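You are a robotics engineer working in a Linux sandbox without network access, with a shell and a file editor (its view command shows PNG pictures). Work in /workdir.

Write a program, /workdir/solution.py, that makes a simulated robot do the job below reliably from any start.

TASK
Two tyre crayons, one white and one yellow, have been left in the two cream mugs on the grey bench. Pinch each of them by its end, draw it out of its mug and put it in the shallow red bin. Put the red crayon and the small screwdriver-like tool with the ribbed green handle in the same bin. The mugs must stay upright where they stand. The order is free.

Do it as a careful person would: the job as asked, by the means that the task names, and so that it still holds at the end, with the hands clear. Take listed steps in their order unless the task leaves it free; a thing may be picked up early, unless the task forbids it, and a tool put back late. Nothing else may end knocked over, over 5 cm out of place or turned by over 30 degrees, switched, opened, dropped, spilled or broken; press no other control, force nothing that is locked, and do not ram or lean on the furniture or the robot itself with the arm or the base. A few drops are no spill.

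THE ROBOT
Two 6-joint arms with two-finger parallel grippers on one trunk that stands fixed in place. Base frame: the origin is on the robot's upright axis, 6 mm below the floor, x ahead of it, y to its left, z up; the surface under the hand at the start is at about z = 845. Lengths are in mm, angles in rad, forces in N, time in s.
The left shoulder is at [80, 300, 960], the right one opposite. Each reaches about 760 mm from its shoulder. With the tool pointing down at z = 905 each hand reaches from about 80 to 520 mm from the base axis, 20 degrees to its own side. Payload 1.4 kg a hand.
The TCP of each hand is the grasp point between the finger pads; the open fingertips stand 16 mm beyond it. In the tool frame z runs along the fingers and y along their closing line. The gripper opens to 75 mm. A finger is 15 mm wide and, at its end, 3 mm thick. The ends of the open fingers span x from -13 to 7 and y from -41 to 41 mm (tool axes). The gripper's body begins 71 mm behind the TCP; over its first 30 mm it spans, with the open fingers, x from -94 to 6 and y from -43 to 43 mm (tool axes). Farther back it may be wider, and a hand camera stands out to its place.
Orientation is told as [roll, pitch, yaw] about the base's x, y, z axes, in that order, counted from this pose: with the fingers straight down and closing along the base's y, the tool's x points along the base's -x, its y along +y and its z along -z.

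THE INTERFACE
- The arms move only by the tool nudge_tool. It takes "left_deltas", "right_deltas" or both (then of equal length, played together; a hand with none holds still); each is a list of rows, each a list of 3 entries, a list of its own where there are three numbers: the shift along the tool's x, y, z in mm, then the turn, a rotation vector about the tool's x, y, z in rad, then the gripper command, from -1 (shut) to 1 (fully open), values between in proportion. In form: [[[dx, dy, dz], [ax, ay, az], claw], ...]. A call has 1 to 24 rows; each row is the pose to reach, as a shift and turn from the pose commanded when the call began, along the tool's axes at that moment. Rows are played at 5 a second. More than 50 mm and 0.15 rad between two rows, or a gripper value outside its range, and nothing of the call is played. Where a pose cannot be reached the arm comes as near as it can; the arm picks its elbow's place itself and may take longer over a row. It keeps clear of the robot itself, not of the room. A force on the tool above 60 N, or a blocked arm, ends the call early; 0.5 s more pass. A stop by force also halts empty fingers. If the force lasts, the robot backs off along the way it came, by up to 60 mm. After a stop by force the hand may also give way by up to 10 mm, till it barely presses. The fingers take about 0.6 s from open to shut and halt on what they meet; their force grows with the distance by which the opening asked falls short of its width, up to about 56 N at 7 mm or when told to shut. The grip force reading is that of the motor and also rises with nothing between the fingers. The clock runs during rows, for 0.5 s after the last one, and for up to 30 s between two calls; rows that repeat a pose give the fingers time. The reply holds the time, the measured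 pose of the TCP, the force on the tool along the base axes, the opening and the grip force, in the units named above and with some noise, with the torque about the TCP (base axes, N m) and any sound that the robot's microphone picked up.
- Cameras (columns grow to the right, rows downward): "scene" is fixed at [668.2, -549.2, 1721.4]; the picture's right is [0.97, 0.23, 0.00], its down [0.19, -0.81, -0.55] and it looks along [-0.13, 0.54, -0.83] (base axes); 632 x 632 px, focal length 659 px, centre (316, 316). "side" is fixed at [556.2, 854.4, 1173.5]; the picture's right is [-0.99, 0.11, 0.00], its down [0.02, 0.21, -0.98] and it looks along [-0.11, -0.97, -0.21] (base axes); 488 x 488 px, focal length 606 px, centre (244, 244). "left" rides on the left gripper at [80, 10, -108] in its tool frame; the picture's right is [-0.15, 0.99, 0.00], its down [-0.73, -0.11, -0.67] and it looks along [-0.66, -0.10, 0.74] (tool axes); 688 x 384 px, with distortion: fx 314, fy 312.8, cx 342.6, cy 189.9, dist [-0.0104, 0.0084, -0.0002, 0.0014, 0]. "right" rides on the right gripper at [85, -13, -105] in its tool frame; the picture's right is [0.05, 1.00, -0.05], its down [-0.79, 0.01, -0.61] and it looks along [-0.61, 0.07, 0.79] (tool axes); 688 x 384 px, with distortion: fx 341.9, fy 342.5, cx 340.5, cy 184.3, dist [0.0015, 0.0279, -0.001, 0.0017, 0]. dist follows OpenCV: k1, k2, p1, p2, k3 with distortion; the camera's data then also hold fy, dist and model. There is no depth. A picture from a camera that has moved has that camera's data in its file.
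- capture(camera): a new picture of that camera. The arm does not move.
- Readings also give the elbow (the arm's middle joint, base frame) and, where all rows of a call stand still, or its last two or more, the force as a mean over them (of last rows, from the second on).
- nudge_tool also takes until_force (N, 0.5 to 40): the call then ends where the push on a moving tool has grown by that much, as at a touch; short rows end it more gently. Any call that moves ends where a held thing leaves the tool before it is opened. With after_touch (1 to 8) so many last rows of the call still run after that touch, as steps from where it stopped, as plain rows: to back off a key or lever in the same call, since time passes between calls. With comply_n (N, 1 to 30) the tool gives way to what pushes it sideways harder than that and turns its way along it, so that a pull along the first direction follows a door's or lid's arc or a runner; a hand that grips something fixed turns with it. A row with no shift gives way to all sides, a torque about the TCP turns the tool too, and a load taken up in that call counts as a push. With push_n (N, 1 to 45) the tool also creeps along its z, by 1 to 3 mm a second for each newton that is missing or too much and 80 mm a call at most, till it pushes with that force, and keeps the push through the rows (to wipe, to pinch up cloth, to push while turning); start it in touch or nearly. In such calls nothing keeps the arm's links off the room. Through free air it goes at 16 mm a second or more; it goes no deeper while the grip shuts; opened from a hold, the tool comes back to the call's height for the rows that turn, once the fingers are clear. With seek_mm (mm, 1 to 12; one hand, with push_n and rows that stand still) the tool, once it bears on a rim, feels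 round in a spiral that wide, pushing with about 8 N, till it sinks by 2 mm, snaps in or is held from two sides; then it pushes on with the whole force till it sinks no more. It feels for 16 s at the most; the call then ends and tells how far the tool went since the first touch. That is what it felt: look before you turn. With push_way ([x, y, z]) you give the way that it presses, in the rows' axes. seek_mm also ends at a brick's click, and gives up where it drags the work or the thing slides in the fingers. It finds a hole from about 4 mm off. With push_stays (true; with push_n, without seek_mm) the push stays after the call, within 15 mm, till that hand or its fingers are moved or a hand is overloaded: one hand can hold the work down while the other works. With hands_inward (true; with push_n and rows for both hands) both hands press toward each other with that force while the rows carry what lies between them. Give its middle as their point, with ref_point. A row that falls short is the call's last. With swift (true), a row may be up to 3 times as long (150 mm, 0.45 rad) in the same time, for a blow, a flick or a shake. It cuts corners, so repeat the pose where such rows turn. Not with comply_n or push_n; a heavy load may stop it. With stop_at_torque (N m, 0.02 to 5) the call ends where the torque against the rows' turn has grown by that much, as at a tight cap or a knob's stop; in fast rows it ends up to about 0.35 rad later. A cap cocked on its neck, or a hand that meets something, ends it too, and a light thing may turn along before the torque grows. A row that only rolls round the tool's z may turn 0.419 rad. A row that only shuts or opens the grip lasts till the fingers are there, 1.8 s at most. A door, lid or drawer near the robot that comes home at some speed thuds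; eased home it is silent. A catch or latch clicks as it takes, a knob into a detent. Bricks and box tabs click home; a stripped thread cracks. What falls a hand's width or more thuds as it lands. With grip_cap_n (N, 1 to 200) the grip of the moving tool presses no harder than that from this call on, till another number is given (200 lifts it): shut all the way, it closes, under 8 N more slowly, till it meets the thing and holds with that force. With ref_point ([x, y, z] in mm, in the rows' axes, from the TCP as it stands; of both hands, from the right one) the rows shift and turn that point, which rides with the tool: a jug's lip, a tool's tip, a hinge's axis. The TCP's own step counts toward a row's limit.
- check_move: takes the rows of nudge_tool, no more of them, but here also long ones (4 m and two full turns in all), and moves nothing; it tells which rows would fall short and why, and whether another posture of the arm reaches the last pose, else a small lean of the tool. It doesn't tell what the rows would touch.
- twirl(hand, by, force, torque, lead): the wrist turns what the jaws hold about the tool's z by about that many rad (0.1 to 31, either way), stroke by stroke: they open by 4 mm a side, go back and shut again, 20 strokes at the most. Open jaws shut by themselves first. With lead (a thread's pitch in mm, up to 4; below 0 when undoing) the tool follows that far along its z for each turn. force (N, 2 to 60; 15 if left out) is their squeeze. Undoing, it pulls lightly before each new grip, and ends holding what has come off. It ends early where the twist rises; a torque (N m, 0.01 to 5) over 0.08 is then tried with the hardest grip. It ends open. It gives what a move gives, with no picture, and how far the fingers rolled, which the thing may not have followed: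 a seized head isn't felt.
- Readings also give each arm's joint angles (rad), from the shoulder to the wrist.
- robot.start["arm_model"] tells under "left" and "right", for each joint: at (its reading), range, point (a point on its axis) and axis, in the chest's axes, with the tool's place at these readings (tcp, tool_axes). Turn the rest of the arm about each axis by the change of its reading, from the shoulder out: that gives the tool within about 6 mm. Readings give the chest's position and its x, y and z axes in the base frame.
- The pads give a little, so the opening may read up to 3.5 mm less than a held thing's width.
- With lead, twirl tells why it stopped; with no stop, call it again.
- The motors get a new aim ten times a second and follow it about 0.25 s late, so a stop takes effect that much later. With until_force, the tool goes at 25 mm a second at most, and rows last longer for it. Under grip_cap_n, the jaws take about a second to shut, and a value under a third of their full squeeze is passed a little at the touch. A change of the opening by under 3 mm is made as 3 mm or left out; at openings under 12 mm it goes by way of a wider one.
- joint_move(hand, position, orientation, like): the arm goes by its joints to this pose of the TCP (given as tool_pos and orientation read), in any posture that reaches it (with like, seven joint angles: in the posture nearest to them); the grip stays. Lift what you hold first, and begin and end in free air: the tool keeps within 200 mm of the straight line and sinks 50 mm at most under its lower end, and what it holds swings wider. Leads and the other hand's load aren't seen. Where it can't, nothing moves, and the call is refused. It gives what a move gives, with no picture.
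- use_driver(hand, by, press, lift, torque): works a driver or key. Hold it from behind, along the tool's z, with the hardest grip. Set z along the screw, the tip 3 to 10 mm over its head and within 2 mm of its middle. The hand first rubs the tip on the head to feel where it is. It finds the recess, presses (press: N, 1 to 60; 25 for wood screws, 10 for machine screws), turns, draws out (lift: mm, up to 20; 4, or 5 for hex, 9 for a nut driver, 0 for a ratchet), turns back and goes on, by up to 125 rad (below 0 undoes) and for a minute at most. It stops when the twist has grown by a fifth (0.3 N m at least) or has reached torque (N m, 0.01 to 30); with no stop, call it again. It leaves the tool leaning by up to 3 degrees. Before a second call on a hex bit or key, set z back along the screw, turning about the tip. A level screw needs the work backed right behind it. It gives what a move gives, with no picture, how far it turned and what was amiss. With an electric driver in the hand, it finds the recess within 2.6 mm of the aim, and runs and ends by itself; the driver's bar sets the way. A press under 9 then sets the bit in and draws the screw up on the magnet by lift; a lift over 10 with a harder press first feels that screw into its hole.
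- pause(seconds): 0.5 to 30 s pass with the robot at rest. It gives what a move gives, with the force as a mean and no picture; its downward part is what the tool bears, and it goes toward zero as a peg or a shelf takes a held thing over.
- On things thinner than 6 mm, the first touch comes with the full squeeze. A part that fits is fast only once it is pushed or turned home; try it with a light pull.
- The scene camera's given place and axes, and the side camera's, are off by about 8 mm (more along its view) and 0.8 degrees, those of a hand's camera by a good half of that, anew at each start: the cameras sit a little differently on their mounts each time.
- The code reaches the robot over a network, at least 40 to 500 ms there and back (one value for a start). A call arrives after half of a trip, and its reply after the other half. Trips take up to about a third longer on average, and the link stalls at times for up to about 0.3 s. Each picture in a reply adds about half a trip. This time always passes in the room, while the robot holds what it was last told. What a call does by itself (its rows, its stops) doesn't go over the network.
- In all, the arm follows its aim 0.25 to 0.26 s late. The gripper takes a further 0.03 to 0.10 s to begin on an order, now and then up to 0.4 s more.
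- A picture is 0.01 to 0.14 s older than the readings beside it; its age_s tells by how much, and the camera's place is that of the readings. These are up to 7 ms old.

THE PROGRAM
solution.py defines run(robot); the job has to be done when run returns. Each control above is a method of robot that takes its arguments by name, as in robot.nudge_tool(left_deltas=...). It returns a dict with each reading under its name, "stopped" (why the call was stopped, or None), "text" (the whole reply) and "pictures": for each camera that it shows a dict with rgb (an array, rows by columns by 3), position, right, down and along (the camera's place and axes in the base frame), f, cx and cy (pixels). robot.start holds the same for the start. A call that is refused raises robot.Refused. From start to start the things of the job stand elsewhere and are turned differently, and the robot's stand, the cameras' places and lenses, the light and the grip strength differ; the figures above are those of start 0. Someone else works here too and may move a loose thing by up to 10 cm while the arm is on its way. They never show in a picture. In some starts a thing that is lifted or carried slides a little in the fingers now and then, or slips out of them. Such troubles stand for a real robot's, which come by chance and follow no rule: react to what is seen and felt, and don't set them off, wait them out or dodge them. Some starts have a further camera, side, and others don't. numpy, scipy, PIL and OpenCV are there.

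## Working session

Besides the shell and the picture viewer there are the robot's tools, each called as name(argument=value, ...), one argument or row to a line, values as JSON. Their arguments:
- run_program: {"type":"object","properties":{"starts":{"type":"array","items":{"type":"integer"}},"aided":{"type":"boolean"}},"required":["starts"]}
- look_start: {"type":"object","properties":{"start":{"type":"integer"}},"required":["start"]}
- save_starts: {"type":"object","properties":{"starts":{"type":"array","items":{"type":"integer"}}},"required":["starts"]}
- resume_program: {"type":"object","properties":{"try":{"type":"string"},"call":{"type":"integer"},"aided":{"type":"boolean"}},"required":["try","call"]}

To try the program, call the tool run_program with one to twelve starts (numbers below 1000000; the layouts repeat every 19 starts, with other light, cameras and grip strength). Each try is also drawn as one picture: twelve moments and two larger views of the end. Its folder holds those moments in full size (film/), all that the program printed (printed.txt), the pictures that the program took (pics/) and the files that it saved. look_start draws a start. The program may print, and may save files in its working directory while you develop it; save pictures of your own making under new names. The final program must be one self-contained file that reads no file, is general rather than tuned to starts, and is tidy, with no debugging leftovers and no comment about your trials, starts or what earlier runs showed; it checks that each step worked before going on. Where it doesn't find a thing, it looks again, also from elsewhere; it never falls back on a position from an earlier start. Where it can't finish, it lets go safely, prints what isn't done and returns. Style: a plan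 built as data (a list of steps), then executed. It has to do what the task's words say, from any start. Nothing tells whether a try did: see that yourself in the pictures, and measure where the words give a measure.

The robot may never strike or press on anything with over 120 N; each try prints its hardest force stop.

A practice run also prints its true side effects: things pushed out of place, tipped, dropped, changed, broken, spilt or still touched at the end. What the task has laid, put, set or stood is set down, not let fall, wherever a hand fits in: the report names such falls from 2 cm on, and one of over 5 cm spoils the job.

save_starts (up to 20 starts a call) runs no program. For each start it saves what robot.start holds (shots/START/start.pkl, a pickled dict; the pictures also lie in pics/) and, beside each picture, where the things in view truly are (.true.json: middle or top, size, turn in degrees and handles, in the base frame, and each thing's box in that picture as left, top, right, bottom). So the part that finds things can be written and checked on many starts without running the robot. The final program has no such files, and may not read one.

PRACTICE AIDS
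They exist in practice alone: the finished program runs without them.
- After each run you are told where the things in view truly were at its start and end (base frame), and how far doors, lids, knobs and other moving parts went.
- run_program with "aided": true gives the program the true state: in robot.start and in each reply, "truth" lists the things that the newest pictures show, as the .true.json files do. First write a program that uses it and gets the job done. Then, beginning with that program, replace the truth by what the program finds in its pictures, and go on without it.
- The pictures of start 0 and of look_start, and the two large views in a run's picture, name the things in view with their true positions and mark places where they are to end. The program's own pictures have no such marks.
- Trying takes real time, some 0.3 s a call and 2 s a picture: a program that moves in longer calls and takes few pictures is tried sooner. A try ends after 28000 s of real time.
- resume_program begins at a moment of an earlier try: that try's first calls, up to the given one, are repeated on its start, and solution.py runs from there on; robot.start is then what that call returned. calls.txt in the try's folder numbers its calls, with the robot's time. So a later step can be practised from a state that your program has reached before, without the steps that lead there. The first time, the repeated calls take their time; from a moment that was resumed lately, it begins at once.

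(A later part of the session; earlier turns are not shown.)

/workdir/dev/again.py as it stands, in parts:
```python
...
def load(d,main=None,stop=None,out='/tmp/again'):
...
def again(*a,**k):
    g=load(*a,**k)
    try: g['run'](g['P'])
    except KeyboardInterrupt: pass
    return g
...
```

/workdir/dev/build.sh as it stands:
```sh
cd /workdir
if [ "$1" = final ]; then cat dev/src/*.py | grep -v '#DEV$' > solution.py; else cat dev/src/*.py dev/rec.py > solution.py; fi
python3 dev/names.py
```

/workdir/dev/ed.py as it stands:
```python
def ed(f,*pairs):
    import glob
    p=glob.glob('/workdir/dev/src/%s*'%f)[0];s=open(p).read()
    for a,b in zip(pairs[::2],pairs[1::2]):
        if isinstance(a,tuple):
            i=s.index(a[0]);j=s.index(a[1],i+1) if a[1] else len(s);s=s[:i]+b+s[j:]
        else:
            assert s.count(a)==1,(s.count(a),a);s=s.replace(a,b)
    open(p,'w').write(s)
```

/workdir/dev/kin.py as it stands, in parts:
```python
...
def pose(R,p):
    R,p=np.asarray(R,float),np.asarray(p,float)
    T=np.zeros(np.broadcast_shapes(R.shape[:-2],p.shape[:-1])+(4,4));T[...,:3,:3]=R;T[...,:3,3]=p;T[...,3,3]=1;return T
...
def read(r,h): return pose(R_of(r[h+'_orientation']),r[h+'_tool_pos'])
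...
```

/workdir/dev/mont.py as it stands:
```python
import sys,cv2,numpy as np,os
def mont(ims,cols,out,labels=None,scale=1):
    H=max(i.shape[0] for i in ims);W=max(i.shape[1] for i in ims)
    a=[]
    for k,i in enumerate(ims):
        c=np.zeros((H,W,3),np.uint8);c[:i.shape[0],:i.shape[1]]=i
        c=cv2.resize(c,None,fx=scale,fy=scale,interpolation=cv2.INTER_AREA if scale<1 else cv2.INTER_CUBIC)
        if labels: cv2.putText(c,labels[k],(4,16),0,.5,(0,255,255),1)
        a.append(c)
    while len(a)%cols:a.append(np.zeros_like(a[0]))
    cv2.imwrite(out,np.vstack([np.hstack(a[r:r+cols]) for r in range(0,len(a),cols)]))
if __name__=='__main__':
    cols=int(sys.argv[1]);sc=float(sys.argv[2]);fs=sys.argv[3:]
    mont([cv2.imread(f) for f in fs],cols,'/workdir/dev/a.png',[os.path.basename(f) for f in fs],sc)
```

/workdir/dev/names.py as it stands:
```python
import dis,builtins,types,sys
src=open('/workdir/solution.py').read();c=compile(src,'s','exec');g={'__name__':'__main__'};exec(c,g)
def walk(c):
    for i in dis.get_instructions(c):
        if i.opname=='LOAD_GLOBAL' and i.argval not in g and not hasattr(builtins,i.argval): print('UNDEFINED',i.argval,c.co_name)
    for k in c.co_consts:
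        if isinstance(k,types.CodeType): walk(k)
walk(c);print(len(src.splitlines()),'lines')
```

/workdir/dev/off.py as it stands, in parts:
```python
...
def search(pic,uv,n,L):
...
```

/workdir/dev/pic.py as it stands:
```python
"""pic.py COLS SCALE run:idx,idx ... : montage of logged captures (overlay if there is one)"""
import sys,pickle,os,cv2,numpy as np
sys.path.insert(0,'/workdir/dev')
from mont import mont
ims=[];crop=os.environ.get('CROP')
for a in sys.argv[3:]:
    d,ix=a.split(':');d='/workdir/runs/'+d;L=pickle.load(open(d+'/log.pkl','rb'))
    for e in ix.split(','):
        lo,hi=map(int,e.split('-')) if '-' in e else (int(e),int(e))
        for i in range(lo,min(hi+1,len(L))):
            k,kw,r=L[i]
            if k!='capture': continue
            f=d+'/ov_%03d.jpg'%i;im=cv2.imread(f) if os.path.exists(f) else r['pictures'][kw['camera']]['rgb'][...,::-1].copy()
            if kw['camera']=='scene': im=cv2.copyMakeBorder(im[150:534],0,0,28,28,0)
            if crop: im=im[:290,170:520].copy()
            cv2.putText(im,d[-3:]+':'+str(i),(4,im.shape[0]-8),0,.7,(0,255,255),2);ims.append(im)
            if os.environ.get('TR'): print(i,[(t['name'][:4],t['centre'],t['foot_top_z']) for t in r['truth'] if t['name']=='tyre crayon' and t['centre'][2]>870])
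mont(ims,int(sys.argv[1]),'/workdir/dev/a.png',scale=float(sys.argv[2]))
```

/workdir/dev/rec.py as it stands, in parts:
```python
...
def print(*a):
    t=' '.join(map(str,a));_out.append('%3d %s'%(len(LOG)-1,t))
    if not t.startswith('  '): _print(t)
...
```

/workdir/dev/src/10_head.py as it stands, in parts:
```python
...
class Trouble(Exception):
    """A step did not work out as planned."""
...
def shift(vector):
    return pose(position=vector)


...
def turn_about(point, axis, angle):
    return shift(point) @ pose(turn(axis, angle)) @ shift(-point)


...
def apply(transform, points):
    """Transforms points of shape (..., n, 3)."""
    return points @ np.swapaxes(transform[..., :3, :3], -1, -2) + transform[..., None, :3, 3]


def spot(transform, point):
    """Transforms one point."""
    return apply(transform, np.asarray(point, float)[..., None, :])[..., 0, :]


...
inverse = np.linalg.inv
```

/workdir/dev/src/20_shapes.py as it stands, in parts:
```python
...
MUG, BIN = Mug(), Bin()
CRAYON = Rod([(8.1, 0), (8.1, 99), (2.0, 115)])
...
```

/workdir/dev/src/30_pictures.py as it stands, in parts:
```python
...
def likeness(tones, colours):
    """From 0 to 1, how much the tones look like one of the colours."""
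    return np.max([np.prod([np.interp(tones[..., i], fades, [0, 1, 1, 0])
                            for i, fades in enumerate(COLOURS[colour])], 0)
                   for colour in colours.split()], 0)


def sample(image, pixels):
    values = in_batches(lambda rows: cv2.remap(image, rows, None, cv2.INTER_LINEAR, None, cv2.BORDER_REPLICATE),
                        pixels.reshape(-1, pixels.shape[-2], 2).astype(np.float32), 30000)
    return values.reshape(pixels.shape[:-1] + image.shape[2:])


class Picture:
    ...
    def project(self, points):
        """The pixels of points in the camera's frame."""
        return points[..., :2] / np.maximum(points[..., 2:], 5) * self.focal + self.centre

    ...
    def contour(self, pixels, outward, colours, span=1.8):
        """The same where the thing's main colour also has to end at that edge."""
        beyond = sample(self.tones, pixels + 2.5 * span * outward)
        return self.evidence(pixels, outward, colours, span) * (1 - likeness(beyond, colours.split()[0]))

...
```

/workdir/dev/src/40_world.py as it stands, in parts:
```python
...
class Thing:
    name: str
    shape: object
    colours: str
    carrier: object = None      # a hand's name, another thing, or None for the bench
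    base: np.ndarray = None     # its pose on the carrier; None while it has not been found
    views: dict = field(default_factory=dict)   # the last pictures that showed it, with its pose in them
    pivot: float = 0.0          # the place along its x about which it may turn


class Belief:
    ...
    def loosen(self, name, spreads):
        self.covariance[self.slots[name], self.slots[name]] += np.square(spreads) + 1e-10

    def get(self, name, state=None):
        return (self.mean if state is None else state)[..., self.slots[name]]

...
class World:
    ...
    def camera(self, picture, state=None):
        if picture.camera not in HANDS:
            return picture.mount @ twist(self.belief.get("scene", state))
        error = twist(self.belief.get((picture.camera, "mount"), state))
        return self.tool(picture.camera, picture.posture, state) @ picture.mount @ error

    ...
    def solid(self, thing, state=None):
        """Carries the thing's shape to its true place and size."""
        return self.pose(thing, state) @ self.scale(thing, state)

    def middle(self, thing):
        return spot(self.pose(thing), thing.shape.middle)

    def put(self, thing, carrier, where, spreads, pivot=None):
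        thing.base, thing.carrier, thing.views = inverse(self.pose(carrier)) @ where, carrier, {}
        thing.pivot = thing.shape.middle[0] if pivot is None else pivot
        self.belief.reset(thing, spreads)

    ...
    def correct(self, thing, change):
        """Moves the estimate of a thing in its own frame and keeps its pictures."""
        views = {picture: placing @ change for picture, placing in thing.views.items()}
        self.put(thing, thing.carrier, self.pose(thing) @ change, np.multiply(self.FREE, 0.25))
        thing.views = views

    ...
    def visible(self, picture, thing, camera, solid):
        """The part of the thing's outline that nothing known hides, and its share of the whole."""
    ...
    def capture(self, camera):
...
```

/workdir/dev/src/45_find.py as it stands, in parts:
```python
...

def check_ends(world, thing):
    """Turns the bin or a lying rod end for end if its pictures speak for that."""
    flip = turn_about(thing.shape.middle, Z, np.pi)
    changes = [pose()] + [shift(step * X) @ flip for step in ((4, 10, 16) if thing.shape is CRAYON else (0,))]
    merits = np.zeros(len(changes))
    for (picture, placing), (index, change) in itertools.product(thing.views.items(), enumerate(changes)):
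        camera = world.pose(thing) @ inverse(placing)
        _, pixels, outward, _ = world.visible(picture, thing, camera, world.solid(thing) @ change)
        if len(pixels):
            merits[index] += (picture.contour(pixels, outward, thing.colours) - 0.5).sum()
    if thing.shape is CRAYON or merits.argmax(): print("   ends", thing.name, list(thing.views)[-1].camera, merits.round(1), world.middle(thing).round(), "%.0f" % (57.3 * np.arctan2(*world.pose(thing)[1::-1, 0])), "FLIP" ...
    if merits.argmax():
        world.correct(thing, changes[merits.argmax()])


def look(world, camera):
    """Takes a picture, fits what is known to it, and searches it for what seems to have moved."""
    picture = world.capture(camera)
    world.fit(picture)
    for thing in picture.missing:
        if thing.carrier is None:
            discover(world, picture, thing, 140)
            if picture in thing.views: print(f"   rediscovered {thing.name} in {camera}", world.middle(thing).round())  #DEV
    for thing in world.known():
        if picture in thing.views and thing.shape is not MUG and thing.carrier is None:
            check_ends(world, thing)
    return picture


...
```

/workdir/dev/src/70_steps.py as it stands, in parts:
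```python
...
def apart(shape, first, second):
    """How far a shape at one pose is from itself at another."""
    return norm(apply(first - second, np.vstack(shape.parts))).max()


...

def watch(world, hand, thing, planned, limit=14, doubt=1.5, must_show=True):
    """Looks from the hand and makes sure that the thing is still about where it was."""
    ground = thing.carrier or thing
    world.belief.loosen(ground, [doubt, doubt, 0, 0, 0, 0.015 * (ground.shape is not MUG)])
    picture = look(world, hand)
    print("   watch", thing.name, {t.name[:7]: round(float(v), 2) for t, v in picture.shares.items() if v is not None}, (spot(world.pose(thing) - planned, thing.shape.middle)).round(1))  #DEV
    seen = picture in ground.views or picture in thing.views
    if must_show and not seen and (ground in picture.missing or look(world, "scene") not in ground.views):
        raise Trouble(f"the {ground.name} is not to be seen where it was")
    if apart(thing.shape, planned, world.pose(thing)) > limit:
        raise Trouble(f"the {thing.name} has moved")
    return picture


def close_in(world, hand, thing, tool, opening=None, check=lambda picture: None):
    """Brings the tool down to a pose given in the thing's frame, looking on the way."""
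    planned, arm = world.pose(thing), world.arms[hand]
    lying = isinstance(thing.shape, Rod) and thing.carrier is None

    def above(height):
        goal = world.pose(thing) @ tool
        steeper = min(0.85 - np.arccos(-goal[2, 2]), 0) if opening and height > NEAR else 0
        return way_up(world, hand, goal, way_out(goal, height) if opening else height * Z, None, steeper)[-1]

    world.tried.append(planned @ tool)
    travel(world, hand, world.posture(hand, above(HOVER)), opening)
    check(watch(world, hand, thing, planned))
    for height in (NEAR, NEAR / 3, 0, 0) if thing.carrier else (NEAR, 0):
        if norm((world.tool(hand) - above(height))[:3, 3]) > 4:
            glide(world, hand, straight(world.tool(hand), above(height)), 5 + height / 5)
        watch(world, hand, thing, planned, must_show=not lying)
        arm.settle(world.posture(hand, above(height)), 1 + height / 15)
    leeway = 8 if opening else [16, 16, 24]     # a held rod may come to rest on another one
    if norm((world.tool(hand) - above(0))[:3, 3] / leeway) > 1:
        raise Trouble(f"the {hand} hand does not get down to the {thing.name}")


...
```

run_program(
  starts=[1009,1001,110,1,211,230,203,222],
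  aided=true,
)

```text
start 1009: the program ran to its end; ended at 461 s after 252 calls; force stops 0; side effects: none; picture: runs/038_start1009/film.png
truly, at the start (base frame, mm): tyre crayon middle [521.0, 208.0, 841.0], turned -174.0 degrees; parts bin middle [670.0, -19.0, 856.0], turned -82.0 degrees; tyre crayon middle [494.0, 76.0, 897.0], turned 14.0 degrees; valve core driver middle [399.0, -269.0, 843.0], turned 179.0 degrees; tyre crayon middle [589.0, -238.0, 896.0], turned 129.0 degrees; mug middle [495.0, 54.0, 880.0], turned -52.0 degrees; mug middle [615.0, -234.0, 880.0], turned 49.0 degrees; funnel middle [410.0, -560.0, 895.0], turned 142.0 degrees; motor oil bottle middle [567.0, -560.0, 944.0], turned 71.0 degrees; brake disc middle [647.0, 536.0, 855.0], turned -75.0 degrees; oil can middle [708.0, -476.0, 925.0], turned -141.0 degrees; lid middle [567.0, -560.0, 1048.0], turned 71.0 degrees; oil filter middle [818.0, -311.0, 879.0], turned -47.0 degrees; oil filter middle [815.0, 226.0, 879.0], turned -132.0 degrees; shop rag middle [430.0, -736.0, 834.0], its own corners [[546.0, -801.0, 833.0], [546.0, -798.0, 835.0], [308.0, -777.0, 835.0], [307.0, -779.0, 833.0]], 51% lying open; oil filter middle [830.0, -208.0, 879.0], turned -140.0 degrees
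truly, at the end (base frame, mm): tyre crayon middle [660.0, -32.0, 848.0], turned -112.0 degrees; parts bin middle [662.0, -16.0, 856.0], turned -87.0 degrees; tyre crayon middle [662.0, 4.0, 842.0], turned -120.0 degrees; valve core driver middle [683.0, -30.0, 845.0], turned -106.0 degrees; tyre crayon middle [621.0, -13.0, 842.0], turned -87.0 degrees; mug middle [495.0, 54.0, 880.0], turned -52.0 degrees; mug middle [615.0, -233.0, 880.0], turned 49.0 degrees; funnel middle [410.0, -560.0, 895.0], turned 142.0 degrees; lid middle [567.0, -560.0, 1048.0], turned 71.0 degrees; motor oil bottle middle [567.0, -560.0, 944.0], turned 71.0 degrees
grasp: the fingers did not close on the green tool

start 1001: the program ran to its end; ended at 412 s after 240 calls; force stops 0; side effects: none; picture: runs/038_start1001/film.png
truly, at the start (base frame, mm): tyre crayon middle [596.0, 317.0, 855.0], turned 79.0 degrees; parts bin middle [599.0, -30.0, 870.0], turned 104.0 degrees; tyre crayon middle [458.0, 237.0, 910.0], turned 125.0 degrees; valve core driver middle [459.0, -260.0, 857.0], turned -63.0 degrees; tyre crayon middle [474.0, -48.0, 910.0], turned -100.0 degrees; mug middle [452.0, 209.0, 894.0], turned -124.0 degrees; mug middle [454.0, -31.0, 894.0], turned 178.0 degrees; funnel middle [439.0, -454.0, 909.0], turned 72.0 degrees; motor oil bottle middle [677.0, -453.0, 958.0], turned 127.0 degrees; lid middle [677.0, -453.0, 1062.0], turned 127.0 degrees; brake disc middle [587.0, 548.0, 869.0], turned -106.0 degrees; shop rag middle [508.0, -672.0, 848.0], its own corners [[629.0, -727.0, 847.0], [628.0, -724.0, 849.0], [390.0, -722.0, 849.0], [388.0, -725.0, 847.0]], 51% lying open; oil filter middle [769.0, -187.0, 893.0], turned -69.0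 degrees; oil can middle [804.0, -401.0, 939.0], turned -81.0 degrees
truly, at the end (base frame, mm): tyre crayon middle [598.0, -24.0, 857.0], turned -92.0 degrees; parts bin middle [603.0, -31.0, 870.0], turned 103.0 degrees; tyre crayon middle [580.0, -44.0, 857.0], turned 88.0 degrees; valve core driver middle [622.0, -27.0, 859.0], turned 95.0 degrees; tyre crayon middle [639.0, -10.0, 857.0], turned -77.0 degrees; mug middle [452.0, 209.0, 894.0], turned -124.0 degrees; mug middle [454.0, -31.0, 894.0], turned 178.0 degrees; funnel middle [439.0, -454.0, 909.0], turned 72.0 degrees; lid middle [677.0, -453.0, 1062.0], turned 127.0 degrees; motor oil bottle middle [677.0, -453.0, 958.0], turned 127.0 degrees; brake disc middle [587.0, 548.0, 869.0], turned -106.0 degrees

start 110: the program ran to its end; ended at 373 s after 228 calls; force stops 0; side effects: none; picture: runs/038_start110/film.png
truly, at the start (base frame, mm): tyre crayon middle [433.0, 325.0, 843.0], turned 132.0 degrees; parts bin middle [445.0, 4.0, 859.0], turned 172.0 degrees; tyre crayon middle [465.0, 192.0, 899.0], turned 34.0 degrees; valve core driver middle [454.0, -327.0, 846.0], turned -144.0 degrees; tyre crayon middle [613.0, -142.0, 898.0], turned 0.0 degrees; mug middle [471.0, 170.0, 882.0], turned -35.0 degrees; mug middle [606.0, -155.0, 882.0], turned -60.0 degrees; funnel middle [380.0, -460.0, 897.0], turned 58.0 degrees; oil can middle [696.0, -404.0, 928.0], turned -142.0 degrees; brake disc middle [636.0, 441.0, 858.0], turned -59.0 degrees; oil filter middle [785.0, -258.0, 881.0], turned -119.0 degrees; oil filter middle [771.0, -137.0, 881.0], turned -104.0 degrees; motor oil bottle middle [618.0, -645.0, 946.0], turned 99.0 degrees; shop rag middle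 [404.0, -739.0, 836.0], its own corners [[518.0, -808.0, 836.0], [518.0, -806.0, 837.0], [280.0, -777.0, 837.0], [279.0, -779.0, 836.0]], 51% lying open; lid middle [618.0, -645.0, 1050.0], turned 99.0 degrees
truly, at the end (base frame, mm): tyre crayon middle [465.0, 3.0, 864.0], turned -151.0 degrees; parts bin middle [449.0, -4.0, 859.0], turned 169.0 degrees; tyre crayon middle [440.0, -15.0, 845.0], turned 13.0 degrees; valve core driver middle [448.0, 13.0, 852.0], turned -35.0 degrees; tyre crayon middle [454.0, -43.0, 845.0], turned 173.0 degrees; mug middle [471.0, 170.0, 882.0], turned -35.0 degrees; mug middle [606.0, -155.0, 882.0], turned -60.0 degrees; funnel middle [380.0, -460.0, 897.0], turned 58.0 degrees; brake disc middle [636.0, 441.0, 858.0], turned -59.0 degrees; oil can middle [696.0, -404.0, 928.0], turned -142.0 degrees

start 1: the program ran to its end; ended at 529 s after 255 calls; force stops 0; side effects: none; picture: runs/038_start1/film.png
truly, at the start (base frame, mm): tyre crayon middle [474.0, 386.0, 844.0], turned -35.0 degrees; parts bin middle [489.0, 111.0, 860.0], turned -166.0 degrees; tyre crayon middle [533.0, 258.0, 895.0], turned 68.0 degrees; valve core driver middle [523.0, -215.0, 847.0], turned 70.0 degrees; tyre crayon middle [519.0, -15.0, 900.0], turned -52.0 degrees; mug middle [515.0, 259.0, 883.0], turned 163.0 degrees; mug middle [492.0, -17.0, 883.0], turned -140.0 degrees; funnel middle [525.0, -443.0, 898.0], turned 44.0 degrees; oil filter middle [626.0, -137.0, 882.0], turned -92.0 degrees; motor oil bottle middle [638.0, -460.0, 947.0], turned 96.0 degrees; brake disc middle [574.0, 624.0, 859.0], turned -98.0 degrees; lid middle [638.0, -460.0, 1051.0], turned 96.0 degrees; shop rag middle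 [506.0, -650.0, 837.0], its own corners [[625.0, -708.0, 837.0], [625.0, -706.0, 838.0], [386.0, -699.0, 838.0], [385.0, -701.0, 837.0]], 51% lying open; oil filter middle [644.0, -1.0, 882.0], turned -52.0 degrees; oil can middle [775.0, -390.0, 929.0], turned -46.0 degrees; oil filter middle [643.0, 350.0, 882.0], turned -107.0 degrees
truly, at the end (base frame, mm): tyre crayon middle [487.0, 100.0, 846.0], turned 7.0 degrees; parts bin middle [491.0, 118.0, 860.0], turned -166.0 degrees; tyre crayon middle [493.0, 77.0, 846.0], turned 14.0 degrees; valve core driver middle [484.0, 131.0, 849.0], turned 2.0 degrees; tyre crayon middle [500.0, 149.0, 846.0], turned 174.0 degrees; mug middle [515.0, 259.0, 883.0], turned 163.0 degrees; mug middle [492.0, -17.0, 883.0], turned -140.0 degrees; funnel middle [525.0, -443.0, 898.0], turned 44.0 degrees; lid middle [638.0, -460.0, 1051.0], turned 96.0 degrees; oil filter middle [643.0, 350.0, 882.0], turned -107.0 degrees; motor oil bottle middle [638.0, -460.0, 947.0], turned 96.0 degrees; oil filter middle [626.0, -137.0, 882.0], turned -92.0 degrees

start 211: the program ran to its end; ended at 362 s after 210 calls; force stops 0; side effects: none; picture: runs/038_start211/film.png
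truly, at the start (base frame, mm): tyre crayon middle [521.0, 208.0, 841.0], turned -174.0 degrees; parts bin middle [670.0, -19.0, 856.0], turned -82.0 degrees; tyre crayon middle [469.0, 64.0, 896.0], turned -157.0 degrees; valve core driver middle [399.0, -269.0, 843.0], turned 179.0 degrees; tyre crayon middle [603.0, -252.0, 897.0], turned 43.0 degrees; mug middle [494.0, 54.0, 880.0], turned -52.0 degrees; mug middle [615.0, -234.0, 880.0], turned 49.0 degrees; funnel middle [410.0, -560.0, 895.0], turned 142.0 degrees; motor oil bottle middle [567.0, -560.0, 944.0], turned 71.0 degrees; brake disc middle [647.0, 536.0, 855.0], turned -75.0 degrees; oil can middle [708.0, -476.0, 925.0], turned -141.0 degrees; lid middle [567.0, -560.0, 1048.0], turned 71.0 degrees; oil filter middle [818.0, -311.0, 879.0], turned -47.0 degrees; oil filter middle [815.0, 226.0, 879.0], turned -132.0 degrees; shop rag middle [430.0, -736.0, 834.0], its own corners [[546.0, -801.0, 833.0], [546.0, -798.0, 835.0], [308.0, -777.0, 835.0], [307.0, -779.0, 833.0]], 51% lying open; oil filter middle [830.0, -208.0, 879.0], turned -140.0 degrees
truly, at the end (base frame, mm): tyre crayon middle [706.0, -22.0, 842.0], turned 86.0 degrees; parts bin middle [672.0, -14.0, 856.0], turned -84.0 degrees; tyre crayon middle [679.0, 7.0, 842.0], turned -120.0 degrees; valve core driver middle [643.0, -31.0, 860.0], turned 118.0 degrees; tyre crayon middle [635.0, -9.0, 842.0], turned -90.0 degrees; mug middle [494.0, 54.0, 880.0], turned -52.0 degrees; mug middle [615.0, -234.0, 880.0], turned 49.0 degrees; funnel middle [410.0, -560.0, 895.0], turned 142.0 degrees; lid middle [567.0, -560.0, 1048.0], turned 71.0 degrees; motor oil bottle middle [567.0, -560.0, 944.0], turned 71.0 degrees

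start 230: the program ran to its end; ended at 692 s after 369 calls; force stops 0; side effects: none; picture: runs/038_start230/film.png
truly, at the start (base frame, mm): tyre crayon middle [521.0, 208.0, 841.0], turned -174.0 degrees; parts bin middle [670.0, -19.0, 856.0], turned -82.0 degrees; tyre crayon middle [491.0, 74.0, 897.0], turned 28.0 degrees; valve core driver middle [399.0, -269.0, 843.0], turned 179.0 degrees; tyre crayon middle [603.0, -233.0, 895.0], turned 100.0 degrees; mug middle [494.0, 54.0, 880.0], turned -52.0 degrees; mug middle [615.0, -234.0, 880.0], turned 49.0 degrees; funnel middle [410.0, -560.0, 895.0], turned 142.0 degrees; motor oil bottle middle [567.0, -560.0, 944.0], turned 71.0 degrees; oil can middle [708.0, -476.0, 925.0], turned -141.0 degrees; brake disc middle [647.0, 536.0, 855.0], turned -75.0 degrees; lid middle [567.0, -560.0, 1048.0], turned 71.0 degrees; oil filter middle [818.0, -311.0, 879.0], turned -47.0 degrees; oil filter middle [815.0, 226.0, 879.0], turned -132.0 degrees; shop rag middle [430.0, -736.0, 834.0], its own corners [[546.0, -801.0, 833.0], [546.0, -798.0, 835.0], [308.0, -777.0, 835.0], [307.0, -779.0, 833.0]], 51% lying open; oil filter middle [830.0, -208.0, 879.0], turned -140.0 degrees
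truly, at the end (base frame, mm): tyre crayon middle [665.0, -14.0, 842.0], turned 95.0 degrees; parts bin middle [663.0, -19.0, 856.0], turned -85.0 degrees; tyre crayon middle [703.0, -16.0, 842.0], turned -85.0 degrees; valve core driver middle [684.0, -9.0, 845.0], turned 95.0 degrees; tyre crayon middle [638.0, -12.0, 842.0], turned -88.0 degrees; mug middle [494.0, 54.0, 880.0], turned -52.0 degrees; mug middle [616.0, -235.0, 880.0], turned 50.0 degrees; funnel middle [410.0, -560.0, 895.0], turned 142.0 degrees; lid middle [567.0, -560.0, 1048.0], turned 71.0 degrees; motor oil bottle middle [567.0, -560.0, 944.0], turned 71.0 degrees
stand_up: the right arm was stopped: stopped in row 6 (right hand): the held thing left the tool; the commanded pose is now the measured one
stand_up: the right arm was stopped: stopped in row 10 (right hand): the held thing left the tool; the commanded pose is now the measured one

start 203: the program ran to its end; ended at 633 s after 321 calls; force stops 0; side effects: none; picture: runs/038_start203/film.png
truly, at the start (base frame, mm): tyre crayon middle [596.0, 317.0, 855.0], turned 79.0 degrees; parts bin middle [599.0, -30.0, 870.0], turned 104.0 degrees; tyre crayon middle [471.0, 218.0, 911.0], turned -69.0 degrees; valve core driver middle [459.0, -260.0, 857.0], turned -63.0 degrees; tyre crayon middle [468.0, -35.0, 905.0], turned -128.0 degrees; mug middle [452.0, 209.0, 894.0], turned -124.0 degrees; mug middle [454.0, -31.0, 894.0], turned 178.0 degrees; funnel middle [439.0, -454.0, 909.0], turned 72.0 degrees; motor oil bottle middle [677.0, -453.0, 958.0], turned 127.0 degrees; lid middle [677.0, -453.0, 1062.0], turned 127.0 degrees; brake disc middle [587.0, 548.0, 869.0], turned -106.0 degrees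; shop rag middle [508.0, -672.0, 848.0], its own corners [[629.0, -727.0, 847.0], [628.0, -724.0, 849.0], [390.0, -722.0, 849.0], [388.0, -725.0, 847.0]], 51% lying open; oil filter middle [769.0, -187.0, 893.0], turned -69.0 degrees; oil can middle [804.0, -401.0, 939.0], turned -81.0 degrees
truly, at the end (base frame, mm): tyre crayon middle [597.0, -19.0, 857.0], turned 77.0 degrees; parts bin middle [599.0, -29.0, 870.0], turned 104.0 degrees; tyre crayon middle [609.0, -44.0, 857.0], turned 77.0 degrees; valve core driver middle [635.0, -25.0, 859.0], turned 96.0 degrees; tyre crayon middle [566.0, -27.0, 857.0], turned -88.0 degrees; mug middle [452.0, 209.0, 894.0], turned -124.0 degrees; mug middle [454.0, -30.0, 894.0], turned 179.0 degrees; funnel middle [439.0, -454.0, 909.0], turned 72.0 degrees; lid middle [677.0, -453.0, 1062.0], turned 127.0 degrees; motor oil bottle middle [677.0, -453.0, 958.0], turned 127.0 degrees; brake disc middle [587.0, 548.0, 869.0], turned -106.0 degrees
lift: the left arm was stopped: stopped in row 8 (left hand): the held thing left the tool; the commanded pose is now the measured one
stand_up: the right arm was stopped: stopped in row 10 (right hand): the held thing left the tool; the commanded pose is now the measured one
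lay: the left arm was stopped: stopped in row 11 (left hand): the held thing left the tool; the commanded pose is now the measured one

start 222: the program ran to its end; ended at 530 s after 270 calls; force stops 0; side effects: none; picture: runs/038_start222/film.png
truly, at the start (base frame, mm): tyre crayon middle [596.0, 317.0, 855.0], turned 79.0 degrees; parts bin middle [599.0, -30.0, 870.0], turned 104.0 degrees; tyre crayon middle [461.0, 229.0, 906.0], turned 113.0 degrees; valve core driver middle [459.0, -260.0, 857.0], turned -63.0 degrees; tyre crayon middle [462.0, -43.0, 910.0], turned -124.0 degrees; mug middle [452.0, 209.0, 894.0], turned -124.0 degrees; mug middle [454.0, -31.0, 894.0], turned 178.0 degrees; funnel middle [439.0, -454.0, 909.0], turned 72.0 degrees; motor oil bottle middle [677.0, -453.0, 958.0], turned 127.0 degrees; lid middle [677.0, -453.0, 1062.0], turned 127.0 degrees; brake disc middle [587.0, 548.0, 869.0], turned -106.0 degrees; shop rag middle [508.0, -672.0, 848.0], its own corners [[629.0, -727.0, 847.0], [628.0, -724.0, 849.0], [390.0, -722.0, 849.0], [388.0, -725.0, 847.0]], 51% lying open; oil filter middle [769.0, -187.0, 893.0], turned -69.0 degrees; oil can middle [804.0, -401.0, 939.0], turned -81.0 degrees
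truly, at the end (base frame, mm): tyre crayon middle [616.0, -37.0, 857.0], turned -95.0 degrees; parts bin middle [601.0, -30.0, 870.0], turned 104.0 degrees; tyre crayon middle [597.0, -39.0, 857.0], turned 85.0 degrees; valve core driver middle [637.0, -23.0, 859.0], turned 95.0 degrees; tyre crayon middle [581.0, -20.0, 857.0], turned -95.0 degrees; mug middle [452.0, 207.0, 894.0], turned -124.0 degrees; mug middle [453.0, -31.0, 894.0], turned 178.0 degrees; funnel middle [439.0, -454.0, 909.0], turned 72.0 degrees; lid middle [677.0, -453.0, 1062.0], turned 127.0 degrees; brake disc middle [587.0, 548.0, 869.0], turned -106.0 degrees; motor oil bottle middle [677.0, -453.0, 958.0], turned 127.0 degrees
grasp: the green tool has moved
```

```bash
cd /workdir && grep " ends red" runs/038_start1009/notes.txt | sed 's/ends red crayon//; s/  */ /g' | tail -22; echo; grep FLIP runs/038_*/notes.txt | sed 's/runs.038_start//; s/.notes.txt//; s/  */ /g'; echo; grep -B8 "did not close" runs/038_start1009/notes.txt | sed 's/  */ /g' | cut -c1-150
```

```text
 21 scene [28.1 22. 23.2 18.7] [539. 193. 843.] -174 
 23 left [47.3 41.5 42.9 34. ] [537. 196. 840.] -174 
 25 left [76.1 64.2 68.7 52.6] [538. 197. 839.] -174 
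 27 left [97.3 82.6 90.4 69.5] [537. 197. 839.] -174 
 30 right [109.1 93.7 100.6 76.1] [537. 200. 839.] -174 
 32 right [116.4 98.1 106.2 78.3] [536. 199. 840.] -174 
 34 right [144.6 121.2 131.5 97.8] [536. 199. 840.] -174 
 36 scene [172.3 143.7 153.8 116.3] [536. 199. 840.] -174 
 40 left [163. 139.3 150.1 112.4] [536. 199. 841.] -174 
 86 scene [170.4 142.4 150.7 115.3] [535. 198. 842.] -174 
 87 scene [169.8 140.9 147. 113.8] [535. 198. 842.] -174 
124 scene [177.7 143.9 148.1 115.5] [535. 198. 841.] -174 
173 scene [194.3 155.5 160. 125.5] [535. 198. 841.] -174 
174 scene [215.1 172. 178. 143. ] [535. 198. 841.] -174 
190 scene [214.3 170.5 176. 142.4] [535. 198. 841.] -174 
204 right [200. 157.7 162.5 131.8] [535. 198. 841.] -174 
218 scene [209.5 161.6 167.1 136.1] [535. 198. 841.] -174 
224 scene [209.8 161.5 168. 136.8] [535. 198. 841.] -174 
226 left [207.8 160.8 166.4 136.5] [535. 197. 841.] -174 
228 left [207.1 158.8 159.5 132.1] [534. 197. 841.] -174 
230 left [196. 147.2 144.6 117.6] [534. 197. 841.] -174 

110: 23 ends red crayon left [14.9 15.5 12.8 10.5] [433. 307. 842.] -48 FLIP
222: 21 ends red bin scene [75.8 76.6] [605. -30. 857.] -76 FLIP
222: 21 ends red crayon scene [23.4 26.6 23.1 19.3] [600. 321. 847.] -101 FLIP

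174 ends red crayon scene [215.1 172. 178. 143. ] [535. 198. 841.] -174 
174 pinch green tool right cost 0 cover 15 tilt 0 bank 0 [37.4 -0. 1.57 7.85 0. 0. -9. 12. ]
176 watch green tool {'red bin': 1.0, 'left mu': 0.67, 'right m': 1.0, 'green t': 0.75} [-0.8 -0.1 -0. ]
178 watch green tool {'red bin': 1.0, 'green t': 0.0} [-0.8 -0.1 -0. ]
178 settle 0 [ 0.8 -0.7 -0.1] [ 0.8 -0.7 -0.1] [ 0. 11. 4. -3. 3. 4.]
180 watch green tool {'green t': 0.0} [-0.8 -0.1 -0. ]
185 settle 4 [ 0.6 0.3 -1.5] [ 0.2 0.5 -1. ] [ -1. 24. 16. -31. 8. 0.]
186 width 0.0 expected 21.4
187 grasp: the fingers did not close on the green tool
```

```bash
cd /workdir && python3 dev/pic.py 3 0.6 038_start1009:176,178,180; sed -n 172,212p runs/036_start1009/calls.txt | awk '{printf "%s:%s ", $1, $4}'; cat > solution.py <<'EOF'
def run(robot):
    for c in ("scene","left"):
        r=robot.capture(camera=c)
        print([(t['centre'],t.get('turn')) for t in r['truth'] if t['name']=='tyre crayon'])
EOF
```

```text
172:nudge_tool 173:nudge_tool 174:nudge_tool 175:nudge_tool 176:capture 177:nudge_tool 178:capture 179:nudge_tool 180:capture 181:nudge_tool 182:capture 183:nudge_tool 184:nudge_tool 185:capture 186:nudge_tool 187:capture 188:nudge_tool 189:capture 190:nudge_tool 191:nudge_tool 192:capture 193:nudge_tool 194:capture 195:nudge_tool 196:nudge_tool 197:capture 198:nudge_tool 199:capture 200:nudge_tool 201:nudge_tool 202:capture 203:nudge_tool 204:capture 205:nudge_tool 206:capture 207:nudge_tool 208:nudge_tool 209:capture 210:nudge_tool 211:nudge_tool 212:nudge_tool 
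```

View /workdir/dev/a.png

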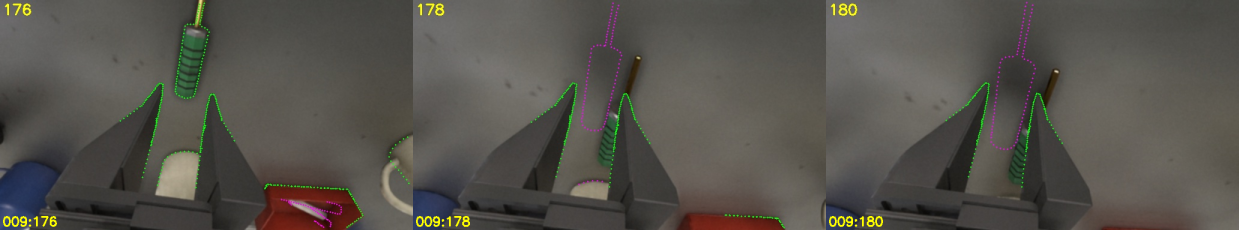

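```bash
cd /workdir && python3 - <<'EOF'
import glob,re,collections
C=collections.Counter()
for f in sorted(glob.glob('runs/02[2-6]*/notes.txt')+glob.glob('runs/03[278]*/notes.txt')):
    N=open(f).read().split('\n');seq=None
    for l in N:
        m=re.search(r'pinch (green t|red cra)',l)
        if m: seq=[];name=m[1];continue
        if seq is None: continue
        if 'watch' in l:
            m=re.search("'%s': ([0-9.]+)"%name,l);seq.append('-' if not m else '0' if float(m[1])==0 else '+')
        elif ' width ' in l or re.search('[a-z]: ',l) and 'grasp' in l:
            out='ok' if 'width' in l and float(l.split()[2])>5 else l[4:50].strip()
            C[name,''.join(seq),out]+=1;seq=None
for k,v in sorted(C.items()): print(k,v)
EOF
grep -c . runs/036_start1009/calls.txt
```

```text
('green t', '+++', 'ok') 51
('green t', '++0', 'ok') 4
('green t', '+0', 'grasp: the green tool has moved') 1
('green t', '+00', 'ok') 2
('green t', '+00', 'width 0.0 expected 21.4') 1
('green t', '0', 'grasp: the green tool has moved') 3
('green t', '0', 'grasp: the green tool is not to be seen where') 1
('red cra', '+', 'grasp: the red crayon has moved') 3
('red cra', '+++', 'ok') 57
('red cra', '+0', 'grasp: the red crayon has moved') 2
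('red cra', '+00', 'width 0.0 expected 16.2') 2
('red cra', '0', 'grasp: the red crayon has moved') 3
('red cra', '00', 'grasp: the red crayon has moved') 1
232
```

resume_program(
  try="036_start1009",
  call=198,
  aided=true,
)

```text
start 1009: the program ran to its end; ended at 388 s after 2 calls; force stops 0; side effects: none; picture: runs/039_start1009/film.png
truly, at the start (base frame, mm): tyre crayon middle [521.0, 208.0, 841.0], turned -174.0 degrees; parts bin middle [670.0, -19.0, 856.0], turned -82.0 degrees; tyre crayon middle [494.0, 76.0, 897.0], turned 14.0 degrees; valve core driver middle [399.0, -269.0, 843.0], turned 179.0 degrees; tyre crayon middle [589.0, -238.0, 896.0], turned 129.0 degrees; mug middle [495.0, 54.0, 880.0], turned -52.0 degrees; mug middle [615.0, -234.0, 880.0], turned 49.0 degrees; funnel middle [410.0, -560.0, 895.0], turned 142.0 degrees; motor oil bottle middle [567.0, -560.0, 944.0], turned 71.0 degrees; brake disc middle [647.0, 536.0, 855.0], turned -75.0 degrees; oil can middle [708.0, -476.0, 925.0], turned -141.0 degrees; lid middle [567.0, -560.0, 1048.0], turned 71.0 degrees; oil filter middle [818.0, -311.0, 879.0], turned -47.0 degrees; oil filter middle [815.0, 226.0, 879.0], turned -132.0 degrees; shop rag middle [430.0, -736.0, 834.0], its own corners [[546.0, -801.0, 833.0], [546.0, -798.0, 835.0], [308.0, -777.0, 835.0], [307.0, -779.0, 833.0]], 51% lying open; oil filter middle [830.0, -208.0, 879.0], turned -140.0 degrees
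truly, at the end (base frame, mm): tyre crayon middle [578.0, 187.0, 840.0], turned -173.0 degrees; parts bin middle [669.0, -19.0, 856.0], turned -82.0 degrees; tyre crayon middle [666.0, 3.0, 842.0], turned -123.0 degrees; valve core driver middle [705.0, -3.0, 845.0], turned 89.0 degrees; tyre crayon middle [627.0, -14.0, 849.0], turned -83.0 degrees; mug middle [495.0, 54.0, 880.0], turned -52.0 degrees; mug middle [615.0, -234.0, 880.0], turned 49.0 degrees; oil filter middle [815.0, 226.0, 879.0], turned -132.0 degrees; oil filter middle [860.0, 74.0, 879.0], turned -112.0 degrees; funnel middle [410.0, -560.0, 895.0], turned 142.0 degrees; brake disc middle [647.0, 536.0, 855.0], turned -75.0 degrees; oil filter middle [842.0, -59.0, 879.0], turned -105.0 degrees; lid middle [567.0, -560.0, 1048.0], turned 71.0 degrees; motor oil bottle middle [567.0, -560.0, 944.0], turned 71.0 degrees
[([578.0, 187.0, 840.0], None), ([666.0, 3.0, 842.0], None), ([627.0, -14.0, 849.0], None)]
[([578.0, 187.0, 840.0], None), ([666.0, 3.0, 842.0], None), ([627.0, -14.0, 849.0], None)]
```

```bash
cd /workdir/dev && rm -rf src_a && cp -r src src_a && python3 - <<'EOF'
from ed import ed
ed('45',('def check_ends(world, thing):','def look(world, camera):'),'''def check_ends(world, picture, thing):
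    """Turns the bin or a lying rod end for end once its pictures, taken together, speak for that."""
    def best_of(changes):
        merits = []
        for change in changes:
            _, pixels, outward, _ = world.visible(picture, thing, world.camera(picture), world.solid(thing) @ change)
            merits.append((picture.contour(pixels, outward, thing.colours) - 0.5).sum() if len(pixels) else 0)
        return max(merits), changes[np.argmax(merits)]

    slides, centre = (range(-12, 13, 2), CRAYON.length / 2 * X) if thing.shape is CRAYON else ([0], thing.shape.middle)
    slides = shift(np.outer(slides, X))
    (kept, _), (turned, change) = best_of(slides), best_of(slides @ turn_about(centre, Z, np.pi))
    votes = thing.votes + kept - turned
    print("   ends", thing.name, picture.camera, "%.1f %.1f" % (kept - turned, votes), "%.0f" % (57.3 * np.arctan2(*world.pose(thing)[1::-1, 0])), "FLIP" * bool(votes < 0))  #DEV
    if votes < 0:
        world.correct(thing, change)
    thing.votes = abs(votes)


''','''            check_ends(world, thing)
''','''            check_ends(world, picture, thing)
''')
ed('70','''                check_ends(world, thing)
''','''                check_ends(world, picture, thing)
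''')
ed('40','''    pivot: float = 0.0          # the place along its x about which it may turn
''','''    pivot: float = 0.0          # the place along its x about which it may turn
    votes: float = 0.0          # how much its pictures speak for its lying this way round
''','''        thing.pivot = thing.shape.middle[0] if pivot is None else pivot
''','''        thing.pivot, thing.votes = thing.shape.middle[0] if pivot is None else pivot, 0.0
''')
EOF
grep -n "def look" -A3 src/45_find.py | head; tail -8 again.py; cat > votes.py <<'EOF'
import sys,pickle,numpy as np,collections
d=sys.argv[1];L=pickle.load(open('/workdir/runs/'+d+'/log.pkl','rb'));T=L[0][2]['truth']
key=[k for k in T[0] if 'turn' in k or 'yaw' in k][0]
true={'red crayon':[t for t in T if t['name']=='tyre crayon'][0][key],'red bin':[t for t in T if t['name']=='parts bin'][0][key],'green tool':[t for t in T if 'valve' in t['name']][0][key]}
V=collections.defaultdict(list)
for l in open(sys.argv[2] if sys.argv[2:] else '/tmp/again/notes.txt'):
    w=l.split()
    if len(w)>6 and w[1]=='ends':
        n=w[2]+' '+w[3];s=np.sign(np.cos(np.radians(float(w[7])-true[n])));V[n].append('%s%d%s'%(w[4][0],round(s*float(w[5])),'F'*('FLIP' in l)))
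for n in ('red crayon','green tool','red bin'): print(d[9:],n[4:7],' '.join(V[n] if n=='red crayon' else V[n][:10]))
EOF
cd .. && sh dev/build.sh
```

```text
94:def look(world, camera):
95-    """Takes a picture, fits what is known to it, and searches it for what seems to have moved."""
96-    picture = world.capture(camera)
97-    world.fit(picture)
    g['P']=Played(d,g,stop)
    return g
def again(*a,**k):
    g=load(*a,**k)
    try: g['run'](g['P'])
    except KeyboardInterrupt: pass
    return g
if __name__=='__main__': again(sys.argv[1],os.path.abspath(sys.argv[2]) if sys.argv[2:] else None)
1753 lines
```

```bash
cd /workdir/dev && cat > ag1.py <<'EOF'
import sys,again
again.again(sys.argv[1],None,int(sys.argv[2]),'/tmp/ag_'+sys.argv[1])
EOF
ls ../runs | grep ^038 | timeout 550 xargs -P2 -I{} sh -c 'python3 ag1.py {} 41 >/dev/null 2>&1; python3 votes.py {} /tmp/ag_{}/notes.txt' | sort -k2,2 -k1,1
```

```text
1 bin s29 l15 l28 l47 r22 r14 r26 s28 l29 l15
1001 bin s26 l12 l10 r12 r13 s25 l8 l12
1009 bin s25 l23 l13 r7 r26 r14 s24 l27 l21
110 bin s17 l29 l26 l19 r26 r16 r21 s7 l27 l16
203 bin s27 l18 l11 r25 r24 s26 l12 l25
211 bin s22 l20 l12 r27 r18 s22 l29 l18
222 bin s1F l20 l15 r24 r20 s4 l13 l24
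230 bin s20 l24 l16 r10 r28 r15 s20 l28 l18
1 cra s7 l5 l6 r3 r3 s6 l7
1001 cra s6 l2 l5 l0 r0 r3 s6 l6 l2
1009 cra s5 l2 l2 l0 r0 r2 r3 s5 l0
110 cra l0F l4 r1 r0 s0 l3
203 cra s5 l2 l3 l2 r0 r0 r1 s4 l6 l0
211 cra s5 l2 l2 l5 r0 r1 r2 s5 l2
222 cra s5F l3 l6 l0 r0 r0 r1 s3 l6 l0
230 cra s7 l2 l2 l4 r0 r3 r3 s7 l3
1 n t s15 l0 l-1 l18 r23 r19 r40 s15 l6
1001 n t s13 l2 l5 r29 r33 r0 s13 l2
1009 n t s17 l5 l17 r17 s17 l-1
110 n t s27 l0 l31 r13 r25 s27 l0
203 n t s15 l0 l8 r30 r32 s14 l1
211 n t s17 l-2 l14 r14 r25 s17 l-1 l16
222 n t s13 l1 l3 r30 r29 s12 l1
230 n t s22 l6 l16 r10 r24 s22 l-2
```

```bash
cd /workdir/dev && python3 - <<'EOF'
from ed import ed
ed('45','''def look(world, camera):''','''def vacated(world, picture, rod):
    """Whether much of the place where the rod should lie shows another colour."""
    axis = np.linspace(5, rod.shape.body - 5, 30)[:, None] * X
    pixels = picture.project(apply(inverse(world.camera(picture)) @ world.pose(rod), axis))
    other = likeness(sample(picture.tones, pixels), rod.colours.split()[0]) < 0.3
    print("   vacated", rod.name, "%.2f" % np.mean(other * sample(picture.unhidden, pixels)), "%.2f" % np.mean(sample(picture.unhidden, pixels)))  #DEV
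    return np.mean(other * sample(picture.unhidden, pixels)) > 0.5


def look(world, camera):''')
ed('70',('def watch(','def close_in('),'''def watch(world, hand, thing, planned, limit=14, doubt=1.5, by_colour=False):
    """Looks from the hand and makes sure that the thing is still about where it was."""
    ground = thing.carrier or thing
    world.belief.loosen(ground, [doubt, doubt, 0, 0, 0, 0.015 * (ground.shape is not MUG)])
    picture = look(world, hand)
    print("   watch", thing.name, {t.name[:7]: round(float(v), 2) for t, v in picture.shares.items() if v is not None}, (spot(world.pose(thing) - planned, thing.shape.middle)).round(1))  #DEV
    if by_colour: vacated(world, picture, thing)  #DEV
    seen = picture in ground.views or picture in thing.views or by_colour and not vacated(world, picture, thing)
    if not seen and (ground in picture.missing or look(world, "scene") not in ground.views):
        raise Trouble(f"the {ground.name} is not to be seen where it was")
    if apart(thing.shape, planned, world.pose(thing)) > limit:
        raise Trouble(f"the {thing.name} has moved")
    return picture


''','must_show=not lying','by_colour=lying')
EOF
cd .. && sh dev/build.sh; cd dev; ls ../runs | grep ^038 | timeout 570 xargs -P2 -I{} sh -c 'python3 ag1.py {} 999 >/dev/null 2>&1; echo {} $(grep vacated /tmp/ag_{}/notes.txt | awk "{print \$1 substr(\$3,1,1) \":\" \$5 \"/\" \$6}")'
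```

```text
1763 lines
038_start1001 189g:0.00/1.00 191g:0.07/1.00 215r:0.00/1.00 219r:0.00/1.00
038_start1009 178g:1.00/1.00 178g:1.00/1.00
038_start1 203g:0.03/1.00 205g:0.03/1.00 232r:0.00/1.00 234r:0.00/1.00
038_start110 175g:0.17/1.00 177g:0.23/1.00 203r:0.00/1.00 205r:0.00/1.00
038_start211 161g:0.07/1.00 164g:0.10/1.00 185r:0.00/1.00 187r:0.00/1.00
038_start203 252g:0.00/1.00 254g:0.03/1.00 281r:0.00/1.00 286r:0.00/1.00 303r:0.00/1.00 306r:0.00/1.00
038_start222 203g:0.00/1.00 210g:0.00/1.00 213g:0.00/1.00 241r:0.00/1.00 243r:0.00/1.00
038_start230 314g:0.13/1.00 316g:0.17/1.00 345r:0.00/1.00 347r:0.00/1.00
```

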